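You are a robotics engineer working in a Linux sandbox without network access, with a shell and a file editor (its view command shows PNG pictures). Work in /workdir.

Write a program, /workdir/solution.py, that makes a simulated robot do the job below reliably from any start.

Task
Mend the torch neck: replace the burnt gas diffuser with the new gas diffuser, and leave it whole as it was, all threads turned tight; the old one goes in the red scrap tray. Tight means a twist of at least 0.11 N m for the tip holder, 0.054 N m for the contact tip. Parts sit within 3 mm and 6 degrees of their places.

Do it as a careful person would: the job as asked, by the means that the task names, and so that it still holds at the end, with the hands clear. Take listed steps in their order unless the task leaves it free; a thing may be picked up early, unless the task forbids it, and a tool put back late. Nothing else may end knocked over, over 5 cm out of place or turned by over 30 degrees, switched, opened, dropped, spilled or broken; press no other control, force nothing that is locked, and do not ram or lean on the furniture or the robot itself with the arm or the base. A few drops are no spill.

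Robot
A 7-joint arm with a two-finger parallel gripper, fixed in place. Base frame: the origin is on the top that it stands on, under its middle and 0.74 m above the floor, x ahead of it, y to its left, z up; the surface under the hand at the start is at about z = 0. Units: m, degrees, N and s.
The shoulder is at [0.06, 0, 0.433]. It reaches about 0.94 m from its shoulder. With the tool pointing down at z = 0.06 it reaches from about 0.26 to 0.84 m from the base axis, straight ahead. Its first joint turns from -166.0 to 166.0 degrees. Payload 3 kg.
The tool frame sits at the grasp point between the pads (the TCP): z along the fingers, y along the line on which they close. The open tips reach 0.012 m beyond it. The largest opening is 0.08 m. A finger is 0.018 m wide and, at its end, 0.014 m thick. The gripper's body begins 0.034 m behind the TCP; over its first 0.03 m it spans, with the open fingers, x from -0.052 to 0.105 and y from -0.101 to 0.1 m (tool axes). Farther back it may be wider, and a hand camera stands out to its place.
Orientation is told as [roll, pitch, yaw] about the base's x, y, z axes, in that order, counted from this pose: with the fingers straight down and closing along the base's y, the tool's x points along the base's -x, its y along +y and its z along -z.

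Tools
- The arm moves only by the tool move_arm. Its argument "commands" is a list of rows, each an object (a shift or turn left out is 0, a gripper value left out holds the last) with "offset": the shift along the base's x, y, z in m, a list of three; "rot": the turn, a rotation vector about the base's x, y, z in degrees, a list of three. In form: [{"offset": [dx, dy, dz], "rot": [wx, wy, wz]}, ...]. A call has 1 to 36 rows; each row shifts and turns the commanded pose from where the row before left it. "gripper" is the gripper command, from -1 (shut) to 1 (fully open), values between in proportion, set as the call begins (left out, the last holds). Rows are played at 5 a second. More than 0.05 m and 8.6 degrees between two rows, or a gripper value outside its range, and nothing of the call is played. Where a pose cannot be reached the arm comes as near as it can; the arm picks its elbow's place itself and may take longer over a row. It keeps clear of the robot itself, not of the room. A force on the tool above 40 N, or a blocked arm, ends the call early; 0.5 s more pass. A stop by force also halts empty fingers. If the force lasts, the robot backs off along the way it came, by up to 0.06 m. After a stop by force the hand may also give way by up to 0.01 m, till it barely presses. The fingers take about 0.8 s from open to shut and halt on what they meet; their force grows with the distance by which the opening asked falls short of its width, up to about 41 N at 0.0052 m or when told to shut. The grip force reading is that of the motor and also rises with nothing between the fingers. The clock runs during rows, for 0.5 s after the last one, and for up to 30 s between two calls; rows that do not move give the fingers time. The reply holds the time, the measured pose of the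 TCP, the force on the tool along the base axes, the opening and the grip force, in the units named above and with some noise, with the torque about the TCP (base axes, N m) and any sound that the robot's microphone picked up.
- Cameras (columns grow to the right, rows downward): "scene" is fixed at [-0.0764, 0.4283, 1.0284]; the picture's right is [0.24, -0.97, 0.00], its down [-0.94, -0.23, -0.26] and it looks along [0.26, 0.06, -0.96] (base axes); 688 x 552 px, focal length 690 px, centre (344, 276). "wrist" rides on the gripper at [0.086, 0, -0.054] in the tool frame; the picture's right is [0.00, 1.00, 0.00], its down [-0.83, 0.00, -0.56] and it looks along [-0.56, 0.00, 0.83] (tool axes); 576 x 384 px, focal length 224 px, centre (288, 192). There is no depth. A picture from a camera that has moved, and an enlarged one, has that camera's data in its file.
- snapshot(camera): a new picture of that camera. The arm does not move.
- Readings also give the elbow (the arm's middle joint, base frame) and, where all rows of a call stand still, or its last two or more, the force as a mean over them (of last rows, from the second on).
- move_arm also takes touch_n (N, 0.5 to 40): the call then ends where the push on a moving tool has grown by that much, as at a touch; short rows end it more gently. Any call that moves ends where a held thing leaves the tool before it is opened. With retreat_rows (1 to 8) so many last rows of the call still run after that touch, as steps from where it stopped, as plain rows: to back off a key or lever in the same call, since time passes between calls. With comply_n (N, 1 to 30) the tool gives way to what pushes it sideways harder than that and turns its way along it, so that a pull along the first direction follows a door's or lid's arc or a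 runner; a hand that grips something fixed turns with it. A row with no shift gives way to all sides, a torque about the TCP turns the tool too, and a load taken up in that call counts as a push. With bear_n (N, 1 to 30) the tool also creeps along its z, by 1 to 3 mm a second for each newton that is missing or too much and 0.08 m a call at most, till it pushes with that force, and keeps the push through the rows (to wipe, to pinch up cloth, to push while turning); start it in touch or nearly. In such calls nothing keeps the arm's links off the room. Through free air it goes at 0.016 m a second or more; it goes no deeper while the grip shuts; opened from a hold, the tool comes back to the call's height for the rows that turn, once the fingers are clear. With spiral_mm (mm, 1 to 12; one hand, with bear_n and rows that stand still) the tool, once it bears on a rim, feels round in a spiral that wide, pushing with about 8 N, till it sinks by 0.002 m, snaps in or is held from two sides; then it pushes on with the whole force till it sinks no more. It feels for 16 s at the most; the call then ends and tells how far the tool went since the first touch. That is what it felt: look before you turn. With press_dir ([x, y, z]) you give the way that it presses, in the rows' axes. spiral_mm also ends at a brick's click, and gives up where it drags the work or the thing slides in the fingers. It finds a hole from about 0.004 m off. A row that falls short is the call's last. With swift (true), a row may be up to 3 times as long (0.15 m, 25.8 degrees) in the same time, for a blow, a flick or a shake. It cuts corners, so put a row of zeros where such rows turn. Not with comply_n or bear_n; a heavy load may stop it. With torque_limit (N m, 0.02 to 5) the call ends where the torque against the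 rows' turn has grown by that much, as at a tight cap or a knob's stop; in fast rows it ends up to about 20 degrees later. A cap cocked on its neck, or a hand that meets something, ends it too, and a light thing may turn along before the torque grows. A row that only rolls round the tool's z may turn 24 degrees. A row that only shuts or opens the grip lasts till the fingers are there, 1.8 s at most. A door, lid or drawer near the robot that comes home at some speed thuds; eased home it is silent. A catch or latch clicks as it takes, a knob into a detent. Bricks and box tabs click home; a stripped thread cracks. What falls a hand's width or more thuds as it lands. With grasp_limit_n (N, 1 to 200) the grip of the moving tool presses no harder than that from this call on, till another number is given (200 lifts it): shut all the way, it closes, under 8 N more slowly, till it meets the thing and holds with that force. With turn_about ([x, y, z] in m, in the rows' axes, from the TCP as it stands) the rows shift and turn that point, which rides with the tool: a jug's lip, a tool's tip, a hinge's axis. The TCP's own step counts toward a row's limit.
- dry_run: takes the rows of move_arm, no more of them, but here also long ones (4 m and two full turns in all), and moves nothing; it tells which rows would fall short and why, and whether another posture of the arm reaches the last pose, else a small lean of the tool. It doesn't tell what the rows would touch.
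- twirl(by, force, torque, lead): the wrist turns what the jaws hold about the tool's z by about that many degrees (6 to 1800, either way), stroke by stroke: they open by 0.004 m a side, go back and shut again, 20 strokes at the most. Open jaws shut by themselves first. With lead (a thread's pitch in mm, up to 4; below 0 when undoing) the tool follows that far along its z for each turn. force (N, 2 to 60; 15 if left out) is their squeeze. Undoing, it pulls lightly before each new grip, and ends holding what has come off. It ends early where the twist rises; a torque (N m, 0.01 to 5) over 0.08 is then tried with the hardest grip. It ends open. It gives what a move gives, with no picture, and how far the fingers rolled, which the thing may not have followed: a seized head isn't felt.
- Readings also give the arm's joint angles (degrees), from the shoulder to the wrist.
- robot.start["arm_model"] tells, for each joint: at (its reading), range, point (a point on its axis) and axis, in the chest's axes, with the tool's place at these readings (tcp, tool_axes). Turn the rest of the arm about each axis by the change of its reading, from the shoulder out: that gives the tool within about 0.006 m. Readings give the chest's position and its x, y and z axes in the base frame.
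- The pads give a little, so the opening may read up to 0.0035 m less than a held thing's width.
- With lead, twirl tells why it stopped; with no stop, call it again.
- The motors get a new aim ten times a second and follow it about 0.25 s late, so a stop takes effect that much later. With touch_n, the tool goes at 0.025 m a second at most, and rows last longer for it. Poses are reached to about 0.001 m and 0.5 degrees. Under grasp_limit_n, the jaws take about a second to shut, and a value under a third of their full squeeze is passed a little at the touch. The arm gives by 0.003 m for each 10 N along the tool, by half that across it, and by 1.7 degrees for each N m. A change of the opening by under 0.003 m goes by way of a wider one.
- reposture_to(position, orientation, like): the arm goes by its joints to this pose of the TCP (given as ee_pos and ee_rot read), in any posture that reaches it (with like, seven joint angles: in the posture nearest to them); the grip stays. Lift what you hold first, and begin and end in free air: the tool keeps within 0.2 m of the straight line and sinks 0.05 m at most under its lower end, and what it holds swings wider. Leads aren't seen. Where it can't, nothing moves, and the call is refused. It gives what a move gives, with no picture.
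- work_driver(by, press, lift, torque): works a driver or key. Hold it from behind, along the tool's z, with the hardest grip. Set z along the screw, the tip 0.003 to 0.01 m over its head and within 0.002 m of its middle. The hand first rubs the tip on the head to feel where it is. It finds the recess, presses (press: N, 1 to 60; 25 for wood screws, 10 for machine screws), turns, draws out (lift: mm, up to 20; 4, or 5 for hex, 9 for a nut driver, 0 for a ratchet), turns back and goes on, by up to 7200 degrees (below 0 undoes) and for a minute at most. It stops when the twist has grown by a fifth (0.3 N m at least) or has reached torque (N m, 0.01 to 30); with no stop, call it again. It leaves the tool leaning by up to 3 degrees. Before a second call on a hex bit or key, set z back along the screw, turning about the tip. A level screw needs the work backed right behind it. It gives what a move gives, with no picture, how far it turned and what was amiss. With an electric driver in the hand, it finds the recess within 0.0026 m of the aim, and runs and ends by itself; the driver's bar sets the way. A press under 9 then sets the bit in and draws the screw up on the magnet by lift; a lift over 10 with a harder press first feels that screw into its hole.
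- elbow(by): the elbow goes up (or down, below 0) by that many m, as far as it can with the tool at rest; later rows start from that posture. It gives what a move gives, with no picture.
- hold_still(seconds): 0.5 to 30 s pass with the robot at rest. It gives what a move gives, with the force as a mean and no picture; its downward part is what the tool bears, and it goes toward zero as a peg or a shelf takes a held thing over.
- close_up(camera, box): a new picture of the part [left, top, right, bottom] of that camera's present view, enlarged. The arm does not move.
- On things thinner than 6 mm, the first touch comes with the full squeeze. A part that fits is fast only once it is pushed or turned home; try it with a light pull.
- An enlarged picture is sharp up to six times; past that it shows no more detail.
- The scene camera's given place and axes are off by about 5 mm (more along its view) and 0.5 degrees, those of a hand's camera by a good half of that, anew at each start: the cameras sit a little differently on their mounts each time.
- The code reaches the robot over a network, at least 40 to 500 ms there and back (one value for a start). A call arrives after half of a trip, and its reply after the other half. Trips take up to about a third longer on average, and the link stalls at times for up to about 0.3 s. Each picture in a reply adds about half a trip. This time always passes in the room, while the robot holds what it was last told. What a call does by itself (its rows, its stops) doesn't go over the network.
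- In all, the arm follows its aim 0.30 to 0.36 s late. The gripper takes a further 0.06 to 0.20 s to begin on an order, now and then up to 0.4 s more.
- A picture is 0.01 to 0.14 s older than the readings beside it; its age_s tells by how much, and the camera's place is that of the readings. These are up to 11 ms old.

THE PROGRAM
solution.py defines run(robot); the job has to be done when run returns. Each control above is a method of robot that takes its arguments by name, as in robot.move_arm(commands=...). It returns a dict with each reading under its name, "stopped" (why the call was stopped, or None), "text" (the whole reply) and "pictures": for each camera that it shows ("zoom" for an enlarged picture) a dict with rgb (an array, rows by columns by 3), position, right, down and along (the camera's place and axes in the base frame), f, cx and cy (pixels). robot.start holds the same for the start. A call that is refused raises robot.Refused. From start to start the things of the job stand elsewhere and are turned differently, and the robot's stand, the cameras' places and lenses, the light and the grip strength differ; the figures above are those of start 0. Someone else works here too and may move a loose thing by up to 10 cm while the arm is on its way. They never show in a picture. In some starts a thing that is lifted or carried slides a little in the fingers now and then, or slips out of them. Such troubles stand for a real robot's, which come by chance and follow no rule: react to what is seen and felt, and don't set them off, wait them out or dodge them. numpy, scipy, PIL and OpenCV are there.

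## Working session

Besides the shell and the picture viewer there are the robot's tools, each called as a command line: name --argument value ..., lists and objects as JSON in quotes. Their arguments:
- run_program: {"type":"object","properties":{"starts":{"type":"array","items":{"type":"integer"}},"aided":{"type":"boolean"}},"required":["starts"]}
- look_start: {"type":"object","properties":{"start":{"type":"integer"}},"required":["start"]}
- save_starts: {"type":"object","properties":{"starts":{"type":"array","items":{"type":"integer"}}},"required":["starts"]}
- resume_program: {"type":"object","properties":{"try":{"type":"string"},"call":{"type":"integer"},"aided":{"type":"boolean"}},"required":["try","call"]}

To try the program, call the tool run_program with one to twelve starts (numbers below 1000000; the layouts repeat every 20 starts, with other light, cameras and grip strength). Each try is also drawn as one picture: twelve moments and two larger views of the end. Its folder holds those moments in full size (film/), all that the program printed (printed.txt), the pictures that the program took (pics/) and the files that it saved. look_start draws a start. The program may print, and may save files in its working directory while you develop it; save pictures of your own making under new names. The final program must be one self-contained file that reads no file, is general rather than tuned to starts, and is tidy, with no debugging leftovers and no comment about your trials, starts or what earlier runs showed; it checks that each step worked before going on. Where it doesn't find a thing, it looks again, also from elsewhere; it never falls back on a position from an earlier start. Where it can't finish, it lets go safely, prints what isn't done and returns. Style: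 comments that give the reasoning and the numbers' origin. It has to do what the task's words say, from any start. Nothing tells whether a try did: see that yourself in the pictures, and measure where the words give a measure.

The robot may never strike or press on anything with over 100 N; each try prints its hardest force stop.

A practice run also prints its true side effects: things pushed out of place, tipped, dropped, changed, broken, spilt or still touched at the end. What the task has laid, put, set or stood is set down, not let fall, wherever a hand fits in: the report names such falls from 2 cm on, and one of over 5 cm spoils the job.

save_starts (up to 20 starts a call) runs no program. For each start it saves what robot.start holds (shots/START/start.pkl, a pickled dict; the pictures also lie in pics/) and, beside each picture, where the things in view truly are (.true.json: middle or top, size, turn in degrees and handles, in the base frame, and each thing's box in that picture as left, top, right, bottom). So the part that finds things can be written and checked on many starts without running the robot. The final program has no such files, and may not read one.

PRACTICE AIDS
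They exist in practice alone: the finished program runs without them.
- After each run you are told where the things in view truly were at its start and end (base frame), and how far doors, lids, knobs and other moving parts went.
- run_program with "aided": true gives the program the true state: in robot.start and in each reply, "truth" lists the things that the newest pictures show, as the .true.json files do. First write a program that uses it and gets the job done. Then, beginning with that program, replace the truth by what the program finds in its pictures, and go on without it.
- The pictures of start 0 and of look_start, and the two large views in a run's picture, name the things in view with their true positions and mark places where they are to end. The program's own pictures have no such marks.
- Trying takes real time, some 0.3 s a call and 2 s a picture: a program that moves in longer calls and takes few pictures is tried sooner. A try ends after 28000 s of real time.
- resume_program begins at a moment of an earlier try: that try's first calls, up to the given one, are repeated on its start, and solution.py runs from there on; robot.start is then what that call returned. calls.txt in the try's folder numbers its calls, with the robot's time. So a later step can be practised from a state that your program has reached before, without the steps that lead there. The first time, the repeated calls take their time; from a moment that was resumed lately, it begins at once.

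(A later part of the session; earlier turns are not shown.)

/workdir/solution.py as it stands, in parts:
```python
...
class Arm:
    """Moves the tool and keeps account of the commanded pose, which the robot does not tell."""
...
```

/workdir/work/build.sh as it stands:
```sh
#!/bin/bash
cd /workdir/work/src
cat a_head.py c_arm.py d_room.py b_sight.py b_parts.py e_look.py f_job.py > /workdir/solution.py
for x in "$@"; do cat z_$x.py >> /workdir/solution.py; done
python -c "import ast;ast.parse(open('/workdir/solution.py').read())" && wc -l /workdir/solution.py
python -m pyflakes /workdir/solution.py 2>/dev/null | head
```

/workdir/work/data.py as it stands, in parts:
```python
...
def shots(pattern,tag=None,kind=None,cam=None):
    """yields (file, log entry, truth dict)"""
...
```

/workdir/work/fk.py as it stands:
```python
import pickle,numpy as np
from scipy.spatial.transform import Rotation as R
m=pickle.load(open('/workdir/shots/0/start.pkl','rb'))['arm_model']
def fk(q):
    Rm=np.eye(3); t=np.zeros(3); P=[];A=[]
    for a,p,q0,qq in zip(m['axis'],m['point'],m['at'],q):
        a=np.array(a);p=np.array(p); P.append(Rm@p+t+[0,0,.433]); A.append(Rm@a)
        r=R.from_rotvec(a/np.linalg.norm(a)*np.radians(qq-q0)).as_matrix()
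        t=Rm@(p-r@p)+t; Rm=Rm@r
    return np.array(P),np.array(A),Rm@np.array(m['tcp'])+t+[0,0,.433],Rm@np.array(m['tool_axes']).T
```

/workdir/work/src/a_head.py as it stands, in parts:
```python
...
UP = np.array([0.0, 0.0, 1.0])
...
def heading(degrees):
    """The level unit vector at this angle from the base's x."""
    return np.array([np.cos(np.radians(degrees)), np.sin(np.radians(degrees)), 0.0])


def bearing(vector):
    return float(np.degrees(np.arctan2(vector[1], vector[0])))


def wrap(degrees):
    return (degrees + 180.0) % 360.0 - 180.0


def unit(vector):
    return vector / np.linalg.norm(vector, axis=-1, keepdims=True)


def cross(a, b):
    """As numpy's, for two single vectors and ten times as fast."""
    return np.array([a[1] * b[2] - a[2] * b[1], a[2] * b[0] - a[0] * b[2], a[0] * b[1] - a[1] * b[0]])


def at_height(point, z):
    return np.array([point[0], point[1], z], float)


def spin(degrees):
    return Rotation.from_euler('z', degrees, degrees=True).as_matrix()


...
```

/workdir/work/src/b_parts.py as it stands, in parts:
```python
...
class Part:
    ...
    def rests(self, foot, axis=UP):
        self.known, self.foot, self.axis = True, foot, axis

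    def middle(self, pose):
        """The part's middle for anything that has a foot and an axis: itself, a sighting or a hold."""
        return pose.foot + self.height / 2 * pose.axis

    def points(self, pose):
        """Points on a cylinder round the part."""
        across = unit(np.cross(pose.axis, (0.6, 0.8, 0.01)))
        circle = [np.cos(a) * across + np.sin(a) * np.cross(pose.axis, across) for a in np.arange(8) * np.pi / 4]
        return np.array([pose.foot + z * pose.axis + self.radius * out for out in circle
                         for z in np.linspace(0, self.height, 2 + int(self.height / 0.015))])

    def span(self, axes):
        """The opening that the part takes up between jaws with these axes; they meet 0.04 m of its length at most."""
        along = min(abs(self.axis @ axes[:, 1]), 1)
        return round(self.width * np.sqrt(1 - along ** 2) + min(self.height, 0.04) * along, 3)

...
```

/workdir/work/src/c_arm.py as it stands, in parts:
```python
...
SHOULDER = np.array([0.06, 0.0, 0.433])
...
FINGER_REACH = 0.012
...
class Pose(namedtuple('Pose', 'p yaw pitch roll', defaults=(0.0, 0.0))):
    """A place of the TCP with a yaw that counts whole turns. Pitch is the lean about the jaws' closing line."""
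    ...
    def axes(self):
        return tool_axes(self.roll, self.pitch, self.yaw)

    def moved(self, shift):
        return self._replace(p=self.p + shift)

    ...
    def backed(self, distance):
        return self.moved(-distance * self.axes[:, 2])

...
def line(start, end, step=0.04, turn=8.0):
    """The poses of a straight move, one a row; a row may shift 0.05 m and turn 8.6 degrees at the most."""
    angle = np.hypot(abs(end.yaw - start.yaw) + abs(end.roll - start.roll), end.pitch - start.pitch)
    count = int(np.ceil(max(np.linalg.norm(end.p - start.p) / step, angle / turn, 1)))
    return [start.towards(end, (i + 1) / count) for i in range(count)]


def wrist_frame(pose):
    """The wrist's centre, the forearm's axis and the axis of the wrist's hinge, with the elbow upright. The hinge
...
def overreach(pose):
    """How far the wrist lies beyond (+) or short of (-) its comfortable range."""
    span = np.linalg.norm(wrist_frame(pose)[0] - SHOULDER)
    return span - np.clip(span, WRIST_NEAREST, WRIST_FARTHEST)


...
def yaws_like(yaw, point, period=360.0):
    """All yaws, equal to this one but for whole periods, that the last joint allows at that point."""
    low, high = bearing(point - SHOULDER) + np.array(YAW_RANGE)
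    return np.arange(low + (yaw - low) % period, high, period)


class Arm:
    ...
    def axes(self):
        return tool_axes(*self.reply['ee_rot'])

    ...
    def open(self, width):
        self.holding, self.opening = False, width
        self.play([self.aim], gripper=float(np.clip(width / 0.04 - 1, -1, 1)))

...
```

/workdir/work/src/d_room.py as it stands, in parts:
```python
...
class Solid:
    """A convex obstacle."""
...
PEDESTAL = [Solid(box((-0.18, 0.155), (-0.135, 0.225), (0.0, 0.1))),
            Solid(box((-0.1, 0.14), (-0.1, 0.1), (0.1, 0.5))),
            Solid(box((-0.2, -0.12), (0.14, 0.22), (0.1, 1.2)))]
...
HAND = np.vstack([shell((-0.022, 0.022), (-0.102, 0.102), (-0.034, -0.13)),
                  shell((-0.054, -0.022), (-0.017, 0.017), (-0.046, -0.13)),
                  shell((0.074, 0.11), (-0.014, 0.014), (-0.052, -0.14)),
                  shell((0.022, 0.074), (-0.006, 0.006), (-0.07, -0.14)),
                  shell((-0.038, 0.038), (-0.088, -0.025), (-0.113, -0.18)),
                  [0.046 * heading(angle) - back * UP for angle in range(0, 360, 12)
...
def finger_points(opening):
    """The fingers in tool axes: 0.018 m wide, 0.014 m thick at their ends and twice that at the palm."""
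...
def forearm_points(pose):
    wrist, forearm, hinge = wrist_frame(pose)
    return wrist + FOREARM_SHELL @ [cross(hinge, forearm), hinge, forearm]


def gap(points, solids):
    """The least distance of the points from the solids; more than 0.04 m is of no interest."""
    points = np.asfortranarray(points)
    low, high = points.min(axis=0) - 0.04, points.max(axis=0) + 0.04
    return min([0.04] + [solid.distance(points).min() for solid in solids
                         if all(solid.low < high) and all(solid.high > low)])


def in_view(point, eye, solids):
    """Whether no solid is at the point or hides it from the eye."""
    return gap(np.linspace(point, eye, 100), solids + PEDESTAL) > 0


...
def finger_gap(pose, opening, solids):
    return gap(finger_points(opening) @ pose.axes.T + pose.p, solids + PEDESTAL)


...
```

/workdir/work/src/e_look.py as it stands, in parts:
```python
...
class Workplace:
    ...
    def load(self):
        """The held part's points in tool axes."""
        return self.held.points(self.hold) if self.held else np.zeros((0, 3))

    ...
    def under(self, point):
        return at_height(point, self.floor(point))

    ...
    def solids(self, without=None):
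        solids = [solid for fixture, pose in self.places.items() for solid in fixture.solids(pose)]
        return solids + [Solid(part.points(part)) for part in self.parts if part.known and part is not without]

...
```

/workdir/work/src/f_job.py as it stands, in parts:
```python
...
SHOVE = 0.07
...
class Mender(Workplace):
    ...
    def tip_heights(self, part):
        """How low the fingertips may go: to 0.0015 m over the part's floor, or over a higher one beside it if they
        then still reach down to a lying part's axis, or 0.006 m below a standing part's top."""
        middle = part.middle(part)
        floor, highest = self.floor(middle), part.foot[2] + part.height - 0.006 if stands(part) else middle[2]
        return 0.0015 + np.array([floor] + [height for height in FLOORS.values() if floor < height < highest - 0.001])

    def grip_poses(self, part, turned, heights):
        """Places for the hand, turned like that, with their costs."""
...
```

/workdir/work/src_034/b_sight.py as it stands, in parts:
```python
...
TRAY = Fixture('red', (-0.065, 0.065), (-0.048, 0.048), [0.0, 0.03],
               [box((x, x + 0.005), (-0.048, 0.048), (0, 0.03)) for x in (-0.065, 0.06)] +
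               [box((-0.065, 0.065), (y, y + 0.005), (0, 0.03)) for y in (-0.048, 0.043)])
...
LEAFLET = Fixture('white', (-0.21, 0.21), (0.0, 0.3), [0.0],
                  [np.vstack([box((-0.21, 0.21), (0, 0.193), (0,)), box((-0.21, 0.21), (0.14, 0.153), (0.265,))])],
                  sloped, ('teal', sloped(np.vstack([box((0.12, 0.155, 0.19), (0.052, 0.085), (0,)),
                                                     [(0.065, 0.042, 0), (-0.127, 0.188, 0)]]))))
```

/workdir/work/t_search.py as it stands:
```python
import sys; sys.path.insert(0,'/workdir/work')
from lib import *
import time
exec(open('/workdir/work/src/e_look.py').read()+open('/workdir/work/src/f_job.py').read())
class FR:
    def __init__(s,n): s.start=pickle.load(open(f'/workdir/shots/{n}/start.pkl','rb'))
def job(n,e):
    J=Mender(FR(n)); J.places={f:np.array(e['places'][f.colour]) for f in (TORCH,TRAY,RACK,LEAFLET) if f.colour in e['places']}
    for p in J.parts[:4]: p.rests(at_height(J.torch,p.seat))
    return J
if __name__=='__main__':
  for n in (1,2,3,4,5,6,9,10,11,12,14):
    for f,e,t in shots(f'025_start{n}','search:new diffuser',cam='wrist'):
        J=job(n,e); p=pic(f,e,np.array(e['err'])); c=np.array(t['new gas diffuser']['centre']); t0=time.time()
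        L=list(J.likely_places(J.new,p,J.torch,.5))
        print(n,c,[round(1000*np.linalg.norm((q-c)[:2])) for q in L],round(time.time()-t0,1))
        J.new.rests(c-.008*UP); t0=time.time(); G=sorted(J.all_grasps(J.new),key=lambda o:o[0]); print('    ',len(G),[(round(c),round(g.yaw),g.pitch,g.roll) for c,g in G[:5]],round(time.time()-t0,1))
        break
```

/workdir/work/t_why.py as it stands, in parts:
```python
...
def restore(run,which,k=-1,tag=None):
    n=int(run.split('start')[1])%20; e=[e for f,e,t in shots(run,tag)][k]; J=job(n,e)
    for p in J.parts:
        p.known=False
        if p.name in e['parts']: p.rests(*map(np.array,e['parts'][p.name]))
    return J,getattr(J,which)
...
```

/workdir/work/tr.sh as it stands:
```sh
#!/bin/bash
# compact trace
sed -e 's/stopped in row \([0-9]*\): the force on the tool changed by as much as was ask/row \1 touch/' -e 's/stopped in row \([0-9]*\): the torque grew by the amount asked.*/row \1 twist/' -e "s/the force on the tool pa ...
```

```bash
cd /workdir/work; export OMP_NUM_THREADS=1; cat > t_joint.py <<'E'
from lib import *
from fk import fk
import re
def rows(run):
    for l in open(f'/workdir/runs/{run}/joints.txt'):
        p,r,q=[json.loads(x) for x in re.findall(r'\[.*?\]',l)]
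        yield np.array(p),r,np.array(q)
def swivel(q):
    P,A,tcp,ax=fk(q); line=unit(P[4]-SHOULDER); e=P[3]-SHOULDER; e-=(e@line)*line
    up=unit(UP-line[2]*line); return np.degrees(np.arctan2(np.cross(up,e)@line,up@e)),P,A
if __name__=='__main__':
  for run in sys.argv[1:]:
    last=None; out=[]
    for p,r,q in rows(run):
        if last is not None and np.linalg.norm(p-last[0])<.05 and abs(q-last[1]).max()<25: continue
        last=p,q; s,P,A=swivel(q); w,f,h=wrist_frame(Pose(p,r[2],r[1],r[0]))
        print(p.round(2),np.round(r),q.round().astype(int),'swivel %.0f wrist err %.3f hinge %.2f'%(s,np.linalg.norm(w-P[4]),np.linalg.norm(h-A[5])))
E
python t_joint.py 035_start17 | cut -c1-140 | head -130
```

```text
[0.26 0.37 0.44] [0. 0. 0.] [ 59 -23   2 141   1  62  60] swivel -1 wrist err 0.001 hinge 0.01
[0.21 0.34 0.44] [-0. -0. 59.] [ 40 -35  24 148  15  65  -5] swivel -17 wrist err 0.020 hinge 0.23
[0.27 0.45 0.35] [ 0. 34. 60.] [ 37  20  30 105  -5  91  10] swivel 10 wrist err 0.010 hinge 0.11
[0.21 0.38 0.35] [   0.   34. -150.] [  48  -26   22  165  -44   18 -100] swivel -10 wrist err 0.004 hinge 0.04
[0.24 0.4  0.23] [ 0.  0. 14.] [ 40   6  25 148  -5  26  55] swivel 2 wrist err 0.006 hinge 0.07
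[0.24 0.4  0.22] [  1.   0. 104.] [ 31   7  33 148  -7  27 -33] swivel 4 wrist err 0.009 hinge 0.10
[0.24 0.4  0.22] [   0.    0. -166.] [  21    8   43  148  -12   27 -119] swivel 5 wrist err 0.013 hinge 0.15
[0.2  0.39 0.35] [   0.   34. -165.] [  30  -31   51  161  -17   25 -101] swivel -24 wrist err 0.033 hinge 0.38
[0.24 0.4  0.21] [   0.    0. -165.] [  20   11   43  149  -18   24 -116] swivel 7 wrist err 0.020 hinge 0.22
[0.24 0.4  0.15] [   0.    0. -165.] [  29   21   30  146  -35   19 -104] swivel 11 wrist err 0.038 hinge 0.43
[0.24 0.4  0.29] [   0.    0. -165.] [  17   -8   50  148    9   38 -135] swivel -6 wrist err 0.011 hinge 0.12
[0.33 0.39 0.12] [ 0. 30. 30.] [ 12  43  40 119 -19  57  35] swivel 27 wrist err 0.034 hinge 0.40
[0.33 0.4  0.35] [ 0. 34. 30.] [  1  21  54 113  -2  85  28] swivel 17 wrist err 0.018 hinge 0.20
[0.39 0.43 0.05] [ 0. 40. 29.] [ 20  65  34  87 -20  75  30] swivel 32 wrist err 0.029 hinge 0.33
[0.4  0.34 0.11] [  1. -50.  69.] [ -44   80   56  133 -164   19   70] swivel 69 wrist err 0.112 hinge 1.27
[0.4  0.35 0.14] [ 0. -0. 69.] [-22  50  61 133 -72  45  24] swivel 43 wrist err 0.071 hinge 0.81
[0.4  0.35 0.07] [ 0. -0. 69.] [-14  58  50 127 -82  41  28] swivel 44 wrist err 0.078 hinge 0.89
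[0.19 0.27 0.12] [ 0. 30.  0.] [-24  45  56 157 -43  31  75] swivel 40 wrist err 0.093 hinge 1.05
[0.2  0.27 0.35] [ 0. 34.  0.] [-64  56 111 156 -20  70  78] swivel 54 wrist err 0.063 hinge 0.71
[0.12 0.29 0.35] [  0.  34. 150.] [-16  58 117 153 -58 106 -11] swivel 55 wrist err 0.045 hinge 0.51
[0.22 0.27 0.07] [  0. -30. 180.] [ -13   48   43  150  -41   27 -110] swivel 36 wrist err 0.093 hinge 1.06
[0.25 0.27 0.12] [  0. -30. 180.] [ -25   42   56  151  -34   36 -116] swivel 36 wrist err 0.075 hinge 0.85
[0.18 0.28 0.07] [ 0. -0. 98.] [ 62  29   7 165  14 -13 -43] swivel 4 wrist err 0.018 hinge 0.21
[0.18 0.28 0.13] [ 0. -0. 98.] [ 67  12   4 170  15  -2 -43] swivel 1 wrist err 0.025 hinge 0.28
[0.21 0.27 0.08] [  0.  -0. 172.] [ 64  28  -9 163 -22 -11 -94] swivel -5 wrist err 0.027 hinge 0.30
[0.21 0.27 0.14] [  0.  -0. 172.] [ 52  11   2 168 -24   1 -94] swivel 0 wrist err 0.029 hinge 0.33
[0.18 0.28 0.35] [  0.  34. 165.] [ 78 -35   4 167 -38  59 -60] swivel -3 wrist err 0.001 hinge 0.00
[0.13 0.3  0.06] [   0.  -20. -106.] [  81   29   -2  153    8   18 -184] swivel -1 wrist err 0.006 hinge 0.06
[0.04 0.32 0.35] [ -0.  34. 180.] [105 -27   4 160 -34  63 -51] swivel -2 wrist err 0.001 hinge 0.01
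[0.17 0.32 0.06] [  -0.  -10. -167.] [  49   32   14  156   -5   -1 -126] swivel 9 wrist err 0.072 hinge 0.82
[0.18 0.32 0.12] [  -0.  -10. -167.] [  38   19   25  160   -3    9 -128] swivel 9 wrist err 0.043 hinge 0.48
[0.04 0.33 0.35] [  -0.   34. -165.] [ 86 -34  24 165 -28  50 -70] swivel -14 wrist err 0.014 hinge 0.16
[0.17 0.33 0.06] [-0. 30. 14.] [ 50  33  14 145  34  28  16] swivel 8 wrist err 0.012 hinge 0.13
[0.08 0.4  0.21] [   0.  -55. -127.] [  70   27    8  120   17   85 -164] swivel 4 wrist err 0.003 hinge 0.04
[0.08 0.4  0.11] [   0.  -55. -127.] [  72   40    6  116   16   76 -167] swivel 4 wrist err 0.004 hinge 0.05
[0.05 0.37 0.35] [  -0.   34. -135.] [  64  -37   37  170  -17   20 -110] swivel -22 wrist err 0.030 hinge 0.35
[0.26 0.28 0.07] [  -0.    0. -135.] [  19   32   18  149  -88    9 -102] swivel 11 wrist err 0.098 hinge 1.11
[0.26 0.28 0.13] [  -0.    0. -135.] [   8   19   32  159  -62   11 -126] swivel 10 wrist err 0.074 hinge 0.84
[0.27 0.27 0.07] [ -0.  -0. 165.] [ 30  31   7 149 -81   3 -48] swivel 4 wrist err 0.094 hinge 1.06
[0.49 0.37 0.07] [-0.  0. 30.] [ 32  42   7 117 -14  21  21] swivel 5 wrist err 0.015 hinge 0.16
[0.51 0.41 0.34] [ 0. 34. 60.] [ 34  39  16  73 -16 103  -9] swivel 10 wrist err 0.007 hinge 0.09
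[0.49 0.37 0.06] [  0. -10.  10.] [ 46  44  -6 123 -14   6  46] swivel -4 wrist err 0.005 hinge 0.06
[0.4  0.4  0.06] [  0. -10.  10.] [ 60  41 -10 130 -12   2  55] swivel -7 wrist err 0.003 hinge 0.03
[0.24 0.4  0.2 ] [-0.  0.  0.] [ 67   8   0 149   0  23  66] swivel -0 wrist err 0.000 hinge 0.00
[0.24 0.4  0.15] [-0.  0.  0.] [ 66  18   0 148   0  15  66] swivel -0 wrist err 0.000 hinge 0.00
[0.24 0.4  0.15] [  -0.    0. -120.] [  14   26   43  144  -49   23 -140] swivel 18 wrist err 0.054 hinge 0.61
[0.24 0.4  0.15] [-0.  0.  0.] [ 64  17   1 148  -1  15  67] swivel 0 wrist err 0.002 hinge 0.01
[0.24 0.4  0.15] [  -0.    0. -120.] [  13   26   44  144  -49   24 -140] swivel 18 wrist err 0.054 hinge 0.61
[0.24 0.4  0.15] [-0. -0.  0.] [ 63  17   2 148  -3  15  68] swivel 1 wrist err 0.003 hinge 0.03
[0.24 0.4  0.16] [  -0.    0. -119.] [  12   26   45  144  -49   24 -140] swivel 19 wrist err 0.054 hinge 0.62
[0.24 0.4  0.16] [-0.  0.  0.] [ 62  17   3 148  -3  16  68] swivel 1 wrist err 0.004 hinge 0.04
[0.24 0.4  0.16] [  -0.    0. -120.] [  12   26   45  144  -49   24 -140] swivel 19 wrist err 0.053 hinge 0.61
[0.24 0.4  0.16] [-0.  0.  0.] [ 62  17   3 148  -4  16  68] swivel 1 wrist err 0.004 hinge 0.05
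[0.24 0.4  0.16] [  -0.    0. -119.] [  12   26   46  145  -50   24 -139] swivel 19 wrist err 0.054 hinge 0.61
[0.24 0.4  0.16] [-0.  0.  0.] [ 61  17   4 148  -4  16  69] swivel 1 wrist err 0.004 hinge 0.06
[0.24 0.4  0.16] [   0.    0. -119.] [  11   26   46  145  -50   25 -140] swivel 19 wrist err 0.053 hinge 0.61
[0.24 0.4  0.16] [-0. -0.  0.] [ 61  16   4 148  -5  16  69] swivel 1 wrist err 0.005 hinge 0.05
[0.24 0.4  0.16] [  -0.    0. -120.] [  10   26   48  145  -49   25 -140] swivel 19 wrist err 0.053 hinge 0.61
[0.18 0.4  0.09] [  -0.   20. -120.] [  22   38   38  142 -127   23  -65] swivel 24 wrist err 0.143 hinge 1.62
[0.17 0.36 0.35] [  -0.   34. -105.] [  58  -16    3  150 -144  -16  -47] swivel -1 wrist err 0.160 hinge 1.82
[0.15 0.35 0.06] [-0. -5. 79.] [-79 -41 145 148 -70 -24  64] swivel -25 wrist err 0.097 hinge 1.10
[0.15 0.35 0.21] [-0. -6. 81.] [ -52  -27  115  140 -128  -33  119] swivel -24 wrist err 0.157 hinge 1.79
```

```bash
cd /workdir/work; export OMP_NUM_THREADS=1; python t_joint.py 035_start9 | cut -c1-140 | head -42; grep -l "elbow" /workdir/runs/*/calls.txt | head
```

```text
[ 0.43 -0.22  0.44] [-0. -0. -0.] [  5 -25 -33 139 -15  63 -19] swivel 16 wrist err 0.019 hinge 0.21
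[ 0.36 -0.17  0.44] [  0.  -0. -25.] [-59 -41  26 152  18  68 -21] swivel -22 wrist err 0.025 hinge 0.28
[ 0.54 -0.25  0.35] [ -0.  34. -30.] [-60  30  38  94 -12  96  12] swivel 18 wrist err 0.017 hinge 0.19
[ 0.48 -0.21  0.35] [ -0.  34. 120.] [ -63  -16   36  155  -46   13 -102] swivel -9 wrist err 0.001 hinge 0.01
[ 0.5  -0.24  0.23] [  0.   0. -71.] [-58  14  29 137 -13  31  52] swivel 7 wrist err 0.014 hinge 0.17
[ 0.5  -0.24  0.23] [ 0.  0. 19.] [-74  18  44 136 -23  33 -31] swivel 12 wrist err 0.025 hinge 0.29
[ 0.5  -0.24  0.23] [  0.   0. 109.] [ -90   26   60  135  -39   38 -110] swivel 23 wrist err 0.041 hinge 0.47
[ 0.49 -0.2   0.35] [ -0.  34. 104.] [ -84  -25   65  153  -17   20 -106] swivel -23 wrist err 0.034 hinge 0.39
[ 0.5  -0.24  0.21] [ -0.   0. 105.] [-95  34  63 134 -50  40 -99] swivel 30 wrist err 0.052 hinge 0.59
[ 0.5  -0.24  0.15] [ -0.   0. 105.] [-86  40  52 132 -58  36 -94] swivel 31 wrist err 0.060 hinge 0.68
[ 0.5  -0.24  0.29] [  0.   0. 105.] [-110   28   82  134  -38   48 -106] swivel 28 wrist err 0.041 hinge 0.46
[ 0.7  -0.42  0.12] [ -0.  30. 119.] [-61  66  37  81 -88  36 -98] swivel 34 wrist err 0.034 hinge 0.39
[ 0.7  -0.41  0.35] [ -0.  34. 119.] [ -71   43   50   93  -74   44 -107] swivel 31 wrist err 0.029 hinge 0.33
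[ 0.67 -0.36  0.08] [ -0.  40. 119.] [ -58   60   32   95 -114   37  -65] swivel 28 wrist err 0.173 hinge 1.97
[ 0.65 -0.32  0.13] [ -0.  40. 119.] [ -59   50   34  106 -112   38  -62] swivel 26 wrist err 0.173 hinge 1.97
[ 0.67 -0.37  0.06] [ -0. -10. -60.] [-53  65  26  83 -51  35  60] swivel 25 wrist err 0.032 hinge 0.36
[ 0.5  -0.08  0.11] [-2. 80. -2.] [-33  76  38  71 -31 127  16] swivel 39 wrist err 0.032 hinge 0.36
[ 0.49 -0.08  0.14] [ 0. -0. -1.] [-73  36  52 142 -64  31  36] swivel 28 wrist err 0.068 hinge 0.77
[ 0.49 -0.08  0.07] [ 0. -0. -1.] [-63  46  40 136 -78  28  45] swivel 30 wrist err 0.082 hinge 0.94
[ 0.33 -0.2   0.13] [ 0.  6. 36.] [-100   25   51  156  -75   26  -15] swivel 20 wrist err 0.048 hinge 0.55
[ 0.34 -0.19  0.19] [ 0.  6. 36.] [-131   13   89  163  -46   26  -35] swivel 13 wrist err 0.033 hinge 0.38
[ 0.36 -0.18  0.35] [-0. 34. 30.] [-141   23  125  144  -39   83  -22] swivel 20 wrist err 0.020 hinge 0.23
[ 0.54 -0.04  0.05] [-0. 40. 40.] [-136  -60  140  111   17   56  -46] swivel -36 wrist err 0.045 hinge 0.51
[ 0.6  -0.29  0.11] [-0. -0. -0.] [-157  -64  125  106   70   52  -67] swivel -49 wrist err 0.059 hinge 0.67
[ 0.59 -0.29  0.35] [-0. 34. -1.] [-159  -60  108   78   31  103  -50] swivel -57 wrist err 0.044 hinge 0.50
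[ 0.61 -0.38  0.35] [-0. 34. 30.] [-164  -63  108   76   26   86  -79] swivel -59 wrist err 0.044 hinge 0.50
[ 0.61 -0.38  0.42] [-0. 34. 30.] [-164  -70   93   69   36   97  -86] swivel -75 wrist err 0.049 hinge 0.56
[ 0.34 -0.21  0.44] [ -0.  -0. -32.] [-62 -39  22 151  15  66 -18] swivel -17 wrist err 0.020 hinge 0.22
[ 0.69 -0.42  0.07] [   0.  -20. -108.] [-37  68  10  67 -40  47 102] swivel 9 wrist err 0.008 hinge 0.09
[ 0.64 -0.38  0.03] [   0.  -20. -108.] [-37  62   7  84 -46  37 111] swivel 7 wrist err 0.009 hinge 0.10
[ 0.56 -0.45  0.35] [   0.   34. -105.] [-79  46  44  76   0  83  63] swivel 30 wrist err 0.021 hinge 0.25
[ 0.65 -0.42  0.07] [   0.   -0. -100.] [-52  65  22  75 -29  46  79] swivel 21 wrist err 0.021 hinge 0.24
[ 0.6  -0.37  0.03] [   0.   -0. -100.] [-53  61  19  93 -33  32  84] swivel 18 wrist err 0.029 hinge 0.34
[ 0.53 -0.44  0.35] [  -0.   34. -105.] [-84  42  45  84   1  81  61] swivel 29 wrist err 0.023 hinge 0.26
[ 0.6  -0.39  0.07] [ -0.  10. -96.] [-60  61  27  87 -23  44  68] swivel 24 wrist err 0.029 hinge 0.34
[ 0.54 -0.35  0.02] [ -0.  10. -96.] [-63  58  24 104 -26  31  71] swivel 22 wrist err 0.042 hinge 0.48
[ 0.49 -0.42  0.35] [  0.  34. -90.] [-87  39  46  89  -2  87  48] swivel 27 wrist err 0.023 hinge 0.26
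[ 0.41 -0.35  0.06] [  0. -10. -91.] [-51  39   0 130 -59   7  98] swivel 0 wrist err 0.007 hinge 0.08
[ 0.43 -0.4   0.35] [  0.  34. -90.] [-97  30  50 102   0  83  44] swivel 23 wrist err 0.022 hinge 0.25
[ 0.56 -0.38  0.07] [  0.  10. -90.] [-66  56  28  99 -27  39  65] swivel 24 wrist err 0.036 hinge 0.42
[ 0.53 -0.35  0.02] [  0.  10. -90.] [-66  57  26 105 -30  32  68] swivel 23 wrist err 0.044 hinge 0.50
[ 0.44 -0.4   0.35] [  0.  34. -90.] [-96  32  50 100  -1  84  45] swivel 24 wrist err 0.023 hinge 0.26
/workdir/runs/024_start8/calls.txt
```

```bash
cd /workdir/work; cat > src/z_probe.py <<'E'


def run(robot):
    arm=Arm(robot)
    def show(t): r=arm.reply; print(t,r['time_s'],r['ee_pos'],r['ee_rot'],np.round(r['joint angles']),r['elbow'],r['stopped'])
    def up():
        arm.reply=robot.elbow(by=0.3); show('   elbow'); print('      ',arm.reply['text'].split('\n')[0][:200] if 'time_s' not in arm.reply['text'].split('\n')[0] else '', [k for k in arm.reply if k not in robot.start])
    def go(p,yaw,pitch=0):
        try: arm.go(Pose(np.array(p),yaw,pitch),rest=1)
        except Trouble as e: print('trouble',e)
        show('go')
    go([.45,-.15,.44],0); up()
    go([.5,-.2,.25],100); up()
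    print(arm.reply['text'])
    go([.5,-.2,.25],160); up()
    go([.5,-.1,.25],-100); up()
    go([.42,0.05,.07],0); up()
    go([.42,0.05,.07],150); up()
    go([.42,0.05,.12],150,-40); 
    go([.42,0.05,.12],60,-40); up()
    go([.42,0.05,.12],0,-40); up()
    go([.34,0.0,.35],0,34); up()
    go([.34,0.0,.35],150,34);
    go([.55,0.0,.15],150,0);
    go([.34,0.0,.35],0,34);
    go([.55,0.0,.15],150,0);
    go([.34,0.0,.35],150,34); up(); up()
E
./build.sh probe; cp /workdir/solution.py /tmp/probe.py
```

```text
1684 /workdir/solution.py
```

run_program --starts '[9]' --aided true

```text
start 9: the program ran to its end; ended at 69 s after 26 calls; force stops 0; side effects: none; picture: runs/036_start9/film.png
truly, at the start (base frame, m): new gas diffuser middle [0.103, -0.236, 0.008], turned -95.0 degrees; contact tip middle [0.5, -0.24, 0.161], turned 180.0 degrees; gas nozzle middle [0.5, -0.24, 0.133], turned 180.0 degrees; red scrap tray top [0.755, -0.219, 0.004], turned -170.0 degrees
truly, at the end (base frame, m): new gas diffuser middle [0.103, -0.236, 0.008], turned -95.0 degrees; contact tip middle [0.5, -0.24, 0.161], turned 180.0 degrees; gas nozzle middle [0.5, -0.24, 0.133], turned 180.0 degrees; red scrap tray top [0.755, -0.219, 0.004], turned -170.0 degrees
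 as far as the arm can']
go 30.2 [0.4187, 0.0498, 0.0701] [-0.1, -0.1, 149.8] [ -3.  31.  -2. 150. -61.  -1. -93.] [0.2925, -0.0128, 0.6628] None
   elbow 31.4 [0.4186, 0.05, 0.0703] [-0.1, -0.1, 149.7] [ -2.  31.  -2. 150. -61.  -1. -93.] [0.2901, -0.0132, 0.6651] None
        ['out of reach, approached as far as the arm can']
go 33.5 [0.4195, 0.0487, 0.1206] [0.1, -39.9, 149.8] [ -53.   41.   47.  136.  -15.   53. -141.] [0.2556, -0.1612, 0.6353] None
go 37.0 [0.4187, 0.0485, 0.1214] [0.3, -39.9, 59.8] [ -79.   56.   59.  164.   18.  -19. -111.] [0.1853, -0.2662, 0.5732] None
   elbow 39.6 [0.4187, 0.0487, 0.1213] [0.2, -40.1, 59.7] [-47.  42.  18. 156. -64. -31. -32.] [0.2642, -0.1798, 0.6146] None
        ['out of reach, approached as far as the arm can']
trouble the arm fell short
go 41.2 [0.4186, 0.049, 0.1215] [0.3, -40.1, 48.1] [-70.  55.  48. 166.  -6. -32. -82.] [0.2148, -0.2517, 0.5692] None
   elbow 42.3 [0.4187, 0.049, 0.1215] [0.3, -40.0, 48.1] [-70.  54.  48. 166.  -5. -32. -82.] [0.2167, -0.2487, 0.5726] None
        ['out of reach, approached as far as the arm can']
trouble the arm fell short
go 44.4 [0.3907, 0.0319, 0.2008] [0.0, -14.3, 31.4] [-102.    8.  112.  173.   32.   -4.  -55.] [0.1311, -0.032, 0.7511] None
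   elbow 45.6 [0.3905, 0.0319, 0.2008] [0.0, -14.3, 31.5] [-103.    8.  112.  173.   32.   -4.  -55.] [0.1311, -0.032, 0.7511] None
        ['out of reach, approached as far as the arm can']
trouble the arm fell short
go 49.5 [0.3527, 0.0065, 0.3168] [0.1, 23.2, 123.5] [-133.   53.  137.  174.  -66.   64.  -69.] [-0.0459, -0.1979, 0.6731] None
go 52.0 [0.5495, 0.001, 0.1515] [-0.2, 0.1, 150.0] [ -64.   44.   57.  133.  -65.   40. -106.] [0.2358, -0.1925, 0.6271] None
go 57.1 [0.3398, 0.0008, 0.3498] [-0.1, 34.3, 0.0] [-125.   31.  126.  148.  -17.   87.   20.] [0.045, -0.1389, 0.7275] None
go 62.1 [0.5503, -0.0006, 0.1494] [-0.1, 0.0, 149.9] [ -63.   44.   57.  132.  -65.   40. -107.] [0.2343, -0.1955, 0.6295] None
trouble the arm fell short
go 66.3 [0.3904, 0.0011, 0.3009] [-0.3, 25.5, 150.0] [ 31. -38. -39. 174. -74.  33. -93.] [-0.0361, -0.119, 0.7245] None
   elbow 67.5 [0.3904, 0.0011, 0.3008] [-0.3, 25.5, 150.0] [ 31. -38. -39. 174. -74.  33. -93.] [-0.0341, -0.1187, 0.7224] None
        ['out of reach, approached as far as the arm can']
   elbow 68.6 [0.3905, 0.0011, 0.3009] [-0.3, 25.5, 150.0] [ 31. -38. -39. 174. -74.  33. -93.] [-0.0341, -0.1187, 0.7224] None
        ['out of reach, approached as far as the arm can']
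```

```bash
cd /workdir; head -c 3500 runs/036_start9/printed.txt
```

```text
go 1.6 [0.449, -0.1501, 0.4387] [-0.1, 0.0, -0.1] [  8. -26. -27. 141. -13.  63. -10.] [-0.0072, -0.0464, 0.7489] None
   elbow 3.0 [0.449, -0.1503, 0.4384] [0.0, 0.0, -0.1] [ -4. -24. -16. 142.  -7.  62. -15.] [0.0053, -0.0175, 0.7542] None
        ['out of reach, approached as far as the arm can']
go 6.7 [0.4982, -0.1988, 0.2502] [0.0, 0.1, 99.9] [   4.    8.  -28.  141.    6.   32. -129.] [0.1768, -0.0273, 0.737] None
   elbow 7.9 [0.4981, -0.1989, 0.2503] [0.1, 0.1, 99.9] [   4.    7.  -28.  141.    6.   32. -129.] [0.1768, -0.0273, 0.737] None
        ['out of reach, approached as far as the arm can']
time_s: 7.9
ee_pos: [0.4981, -0.1989, 0.2503]
ee_rot: [0.1, 0.1, 99.9]
force: [0.3, 0.0, 0.7]
ft_torque: [0.01, 0.02, 0.03]
grip_width: 0.0801
grip_force: 0.0
joint angles: [4.0, 7.4, -27.8, 141.1, 6.3, 32.5, -128.7]
elbow: [0.1768, -0.0273, 0.737]
out of reach, approached as far as the arm can: row 1
chest position: [-0.0001, -0.0001, 0.433]
chest axes: [[1.0, 0.0, 0.0], [0.0, 1.0, 0.0], [0.0, 0.0, 1.0]]
go 10.5 [0.4992, -0.1991, 0.2507] [0.1, 0.2, 159.8] [  -3.    7.  -21.  141.    5.   32. -188.] [0.174, -0.0345, 0.7366] None
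   elbow 11.7 [0.4992, -0.199, 0.2507] [0.1, 0.1, 159.8] [  -3.    7.  -21.  141.    5.   32. -188.] [0.174, -0.0345, 0.7366] None
        ['out of reach, approached as far as the arm can']
go 19.4 [0.4992, -0.1003, 0.2497] [-0.2, -0.2, -99.9] [ 17.   3. -29. 147.   2.  31.  85.] [0.156, -0.0154, 0.745] None
   elbow 20.5 [0.4992, -0.1003, 0.2497] [-0.2, -0.2, -99.8] [ 17.   3. -29. 147.   2.  31.  85.] [0.156, -0.0154, 0.745] None
        ['out of reach, approached as far as the arm can']
go 24.2 [0.4187, 0.0502, 0.0716] [-0.2, -0.2, -0.2] [  9.  29.   2. 156.  10.  -5.   0.] [0.2839, 0.0367, 0.6678] None
   elbow 25.4 [0.4187, 0.0501, 0.0716] [-0.2, -0.2, -0.2] [  9.  29.   2. 156.  10.  -5.   0.] [0.2839, 0.0367, 0.6678] None
        ['out of reach, approached as far as the arm can']
go 30.2 [0.4187, 0.0498, 0.0701] [-0.1, -0.1, 149.8] [ -3.  31.  -2. 150. -61.  -1. -93.] [0.2925, -0.0128, 0.6628] None
   elbow 31.4 [0.4186, 0.05, 0.0703] [-0.1, -0.1, 149.7] [ -2.  31.  -2. 150. -61.  -1. -93.] [0.2901, -0.0132, 0.6651] None
        ['out of reach, approached as far as the arm can']
go 33.5 [0.4195, 0.0487, 0.1206] [0.1, -39.9, 149.8] [ -53.   41.   47.  136.  -15.   53. -141.] [0.2556, -0.1612, 0.6353] None
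go 37.0 [0.4187, 0.0485, 0.1214] [0.3, -39.9, 59.8] [ -79.   56.   59.  164.   18.  -19. -111.] [0.1853, -0.2662, 0.5732] None
   elbow 39.6 [0.4187, 0.0487, 0.1213] [0.2, -40.1, 59.7] [-47.  42.  18. 156. -64. -31. -32.] [0.2642, -0.1798, 0.6146] None
        ['out of reach, approached as far as the arm can']
trouble the arm fell short
go 41.2 [0.4186, 0.049, 0.1215] [0.3, -40.1, 48.1] [-70.  55.  48. 166.  -6. -32. -82.] [0.2148, -0.2517, 0.5692] None
   elbow 42.3 [0.4187, 0.049, 0.1215] [0.3, -40.0, 48.1] [-70.  54.  48. 166.  -5. -32. -82.] [0.2167, -0.2487, 0.5726] None
        ['out of reach, approached as far as the arm can']
trouble the arm fell short
go 44.4 [0.3907, 0.0319, 0.2008] [0.0, -14.3, 31.4] [-102.    8.  112.  173.   32.   -4.  -55.] [0.1311, -0.032, 0.7511] None
   elbow 45.6 [0.3905, 0.0319, 0.2008] [0.0, -14.3, 31.5] [-103.    8.  112.  173.   32.   -4.  -55.] [0.1311, -0.032, 0.7511] None
        ['out of reach, approached as far as the arm can']
trouble the arm fell short
go 49.5 [0.3527, 0.0065, 0.3168] [0.1, 23.2, 123.5] [-133.   53.  137.  174.  -66.   64.  -69.] [-0.0459, -
```

```bash
cd /workdir/work; export OMP_NUM_THREADS=1; ./tr.sh ../runs/035_start2 | tail -6 | cut -c1-200; cat > t_why2.py <<'E'
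from t_why import *
def whyg(J,part,skews=(0,15,-15,30,-30)):
    S=J.solids(part); best=[]; H=J.tip_heights(part); SS=S+PEDESTAL
    for skew in skews:
      for yaw,pitch in product(yaws_like(bearing(part.axis)+skew,part.foot,180),range(-30,51,10)):
        for c,pose in J.grip_poses(part,Pose(None,yaw,pitch,0),H):
            w=part.span(pose.axes); f=min(finger_gap(pose,w+p,S) for p in (0,.012)); h=gap(HAND@pose.axes.T+pose.p,SS); a=gap(forearm_points(pose),S)
            best.append(tuple(map(float,(round(min(f-.0005,h-.003,a-.003)*1000,1),round(f*1000,1),round(h*1000,1),round(a*1000,1),skew,round(wrap(yaw-bearing(part.axis))),pitch,round(overreach(pose),3)))))
    for b in sorted(best,reverse=True)[:6]: print('  grasp',b)
def whys(J,part):
    S=J.solids(part); SS=S+PEDESTAL; middle=part.middle(part); itself=[Solid(part.points(part))]; low=J.under(middle)+.003*UP; rows=[]
    for side,slant in product(bearing(part.axis)+np.arange(0,360,30 if part.short else 90),(0,30,-30)):
        way=SHOVE/2*heading(side+slant); iv=in_view(low,low+way,S)
        behind = middle + (((part.points(part) - middle) @ heading(side)).min() - 0.018) * heading(side)
        for yaw, pitch,aside in product(yaws_like(side, middle, 90), range(-30,51,10),(0,-.006,.006)):
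            pose = Pose(behind+aside*heading(side+90), yaw, pitch).backed(FINGER_REACH)
            pose = pose.at_height(J.tip_heights(part)[0] - (finger_points(0.0) @ pose.axes[2]).min())
            PP=[pose,pose.moved(way)]
            f=min(finger_gap(p,0,S) for p in PP)
            if f<-.004: continue
            h=min(gap(HAND@p.axes.T+p.p,SS) for p in PP); a=min(gap(forearm_points(p),S) for p in PP)
            rows.append(tuple(map(float,(round(1000*min(f-.0005,h-.003,a-.003),1),round(f*1000,1),round(h*1000,1),round(a*1000,1),iv,round(side),slant,round(wrap(yaw-side)),pitch,aside,round(overreach(pose),3)))))
    for b in sorted(rows,reverse=True)[:8]: print('  shove',b)
if __name__=='__main__':
  for run,F in (('035_start2',TRAY),('035_start9',LEAFLET)):
    J,part=restore(run,'new'); e=[e for f,e,t in shots(run)][-1]
    if run=='035_start9': part.rests(np.array([0.5201,-0.4057,0.0094]),unit(np.array([0.6208,0.784,0.])))
    else:
        import re; l=[l for l in open('/workdir/runs/'+run+'/trace.txt') if 'seen new' in l][-1]; a,b=[np.array(x.split(),float) for x in re.findall(r'\[(.*?)\]',l)[:2]]; part.rests(a,unit(b))
    L=J.places[F]; print(run,'local',(part.middle(part)-at_height(L,0))@spin(L[2]),part.axis@spin(L[2]),L)
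    whyg(J,part); whys(J,part)
E
python t_why2.py
```

```text
     seen new diffuser True [0.3901 0.3259 0.0134] [-0.9359 -0.3522  0.    ] err [-0.4  0.1  0.4] S38 L79 tw53 b261 ([0.383, 0.323, 0.013], 90)
[215 t=424.3 pic82] shove:new diffuser
[216 t=431.4 pic82] search:new diffuser
     seen new diffuser True [0.3889 0.3239 0.0134] [-0.9309 -0.3653  0.    ] err [-1.5 -2.   0.4] S36 L74 tw53 b261? S24 L38 S23 L51 tw47 b74?? S21 L29 S16 L29 S22 L32 S25 L40 S22 L38 S36 L76 tw52 b26
[240 t=465.2 pic102] shove:new diffuser
RESULT recover new diffuser FAIL there is no way to grip the new diffuser 124
035_start2 local [0.0279 0.0323 0.0134] [-0.9561  0.2931  0.    ] [ 0.3798  0.2784 38.4665]
  grasp (-0.5, -0.0, 9.3, 40.0, 15.0, 15.0, 10.0, 0.0)
  grasp (-0.5, -0.0, 9.3, 40.0, 15.0, -165.0, -10.0, 0.0)
  grasp (-0.5, -0.0, 7.5, 40.0, 15.0, 15.0, 10.0, 0.0)
  grasp (-0.5, -0.0, 7.5, 40.0, 15.0, -165.0, -10.0, 0.0)
  grasp (-0.5, 0.0, 3.9, 40.0, 15.0, 15.0, 0.0, 0.0)
  grasp (-0.5, 0.0, 3.9, 40.0, 15.0, -165.0, 0.0, 0.0)
  shove (7.0, 7.5, 12.3, 40.0, 0.0, 51.0, -30.0, 90.0, 0.0, -0.006, 0.0)
  shove (7.0, 7.5, 12.3, 40.0, 0.0, 51.0, -30.0, -90.0, 0.0, -0.006, 0.0)
  shove (6.2, 6.7, 18.5, 40.0, 0.0, 51.0, -30.0, -90.0, 10.0, -0.006, 0.0)
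  shove (6.2, 6.7, 12.0, 40.0, 0.0, 51.0, -30.0, 0.0, 10.0, -0.006, 0.0)
  shove (5.1, 5.6, 15.8, 40.0, 0.0, 51.0, -30.0, -90.0, 10.0, 0.0, 0.0)
  shove (5.0, 5.5, 8.9, 40.0, 0.0, 51.0, -30.0, 90.0, 0.0, 0.0, 0.0)
  shove (5.0, 5.5, 8.9, 40.0, 0.0, 51.0, -30.0, -90.0, 0.0, 0.0, 0.0)
  shove (4.4, 4.9, 14.3, 40.0, 0.0, 51.0, -30.0, -90.0, 20.0, 0.0, 0.0)
035_start9 local [ 0.1162 -0.0008  0.0094] [-0.3476 -0.9376  0.    ] [  0.6352  -0.4362 161.966 ]
  grasp (-4.8, -1.4, 6.2, -1.8, 15.0, 15.0, 50.0, 0.0)
  grasp (-4.8, -2.1, 17.6, -1.8, 15.0, 15.0, 40.0, 0.0)
  grasp (-5.0, -4.0, 16.2, -2.0, 15.0, 15.0, 40.0, 0.0)
  grasp (-5.0, -4.0, 6.8, -2.0, 15.0, 15.0, 50.0, 0.0)
  grasp (-5.3, -4.7, 17.9, -2.3, 15.0, 15.0, 40.0, 0.0)
  grasp (-5.5, -2.6, -0.6, -2.5, 15.0, 15.0, 30.0, 0.0)
  shove (-3.9, -1.9, 1.6, -0.9, 1.0, 322.0, 30.0, 90.0, 30.0, -0.006, 0.0)
  shove (-4.8, 1.2, 2.3, -1.8, 0.0, 172.0, 0.0, -90.0, 30.0, -0.006, 0.0)
  shove (-4.9, 2.7, -1.0, -1.9, 1.0, 172.0, -30.0, 90.0, -10.0, -0.006, 0.0)
  shove (-5.0, 1.1, 2.2, -2.0, 1.0, 172.0, -30.0, -90.0, 30.0, 0.0, 0.0)
  shove (-5.4, -0.7, 0.4, -2.4, 0.0, 262.0, 30.0, -180.0, 30.0, 0.006, 0.0)
  shove (-5.5, -2.5, -2.5, -1.9, 0.0, 172.0, 0.0, 90.0, -10.0, -0.006, 0.0)
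  shove (-5.8, -1.5, -1.9, -2.8, 0.0, 232.0, -30.0, -180.0, 40.0, 0.0, 0.0)
  shove (-6.0, -2.6, -2.5, -3.0, 1.0, 172.0, -30.0, 90.0, -10.0, 0.0, 0.0)
```

```bash
cd /workdir/work; export OMP_NUM_THREADS=1; sed -i 's/for b in sorted(rows,reverse=True)\[:8\]/for b in sorted([r for r in rows if r[4]],reverse=True)[:8]/' t_why2.py; python t_why2.py | sed -n 8,15p; python - <<'E'
from lib import *
import glob
seen=set()
for r in sorted(glob.glob('/workdir/runs/03[0-5]_start*')):
    try: L=json.load(open(r+'/log.json'))
    except: continue
    e=[e for e in L if e['tag'].startswith('search') and 'white' in e['places']]
    if not e: continue
    T={t['name']:t for t in e[0]['truth']}
    if 'leaflet' not in T: continue
    P=np.array(e[0]['places']['white']); t=T['leaflet']; c=np.array(t['centre']); 
    loc=(c-at_height(P,0))@spin(P[2]); print(r[-11:],(loc[:2]*1000-[0,96.5]).round(),round(wrap(t['yaw']-P[2]),1))
E
```

```text
  shove (-0.1, 0.4, 5.0, 40.0, 1.0, 171.0, 30.0, -90.0, -10.0, 0.006, 0.0)
  shove (-0.2, 0.3, 21.5, 40.0, 1.0, 171.0, 30.0, -90.0, 0.0, 0.006, 0.0)
  shove (-0.9, -0.4, 3.2, 40.0, 1.0, -69.0, 30.0, -180.0, 10.0, -0.006, 0.0)
  shove (-0.9, -0.4, 3.2, 40.0, 1.0, -69.0, 0.0, -180.0, 10.0, -0.006, 0.0)
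  shove (-1.0, -0.5, 10.9, 40.0, 1.0, -69.0, 30.0, -180.0, 0.0, -0.006, 0.0)
  shove (-1.0, -0.5, 10.9, 40.0, 1.0, -69.0, 0.0, -180.0, 0.0, -0.006, 0.0)
  shove (-1.1, -0.6, 21.5, 40.0, 1.0, -9.0, -30.0, 90.0, 0.0, 0.0, 0.0)
  shove (-1.4, -0.9, 21.5, 40.0, 1.0, 171.0, 30.0, -90.0, 0.0, 0.0, 0.0)
/030_start0 [-0. -2.] 0.1
/030_start1 [0. 0.] -0.0
030_start14 [3. 1.] -0.0
030_start15 [-1. -2.] -0.3
030_start16 [-2. -2.] 0.2
030_start17 [ 2. -1.] 0.5
/030_start2 [-1.  1.] 0.1
/030_start3 [-3. -1.] -0.4
/030_start4 [ 1. -1.] 0.7
/030_start5 [2. 1.] 0.2
/030_start6 [ 1. -1.] -0.4
/030_start7 [ 1. -2.] 0.4
/033_start0 [ 1. -1.] 0.5
/033_start1 [0. 1.] 0.0
033_start14 [2. 1.] -0.1
033_start15 [-2. -4.] -0.0
033_start16 [-3. -1.] 0.3
033_start17 [ 2. -1.] 0.6
/033_start2 [0. 1.] 0.0
/033_start3 [-2. -2.] -0.2
/033_start4 [ 1. -1.] 0.6
/033_start5 [1. 1.] 0.0
/033_start6 [ 1. -0.] -0.7
/033_start7 [ 1. -2.] 0.3
034_start16 [-1. -1.] 0.1
034_start17 [ 1. -1.] 0.4
/034_start2 [-1.  1.] 0.2
/034_start3 [-2. -2.] -0.4
/034_start5 [2. 1.] 0.1
/034_start8 [-1. -2.] -0.2
035_start12 [ 2. -2.] 0.0
035_start17 [ 2. -1.] 0.6
/035_start2 [0. 1.] 0.3
/035_start3 [-2. -2.] -0.3
/035_start7 [ 1. -1.] 0.1
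/035_start9 [-1. -1.] 0.0
```

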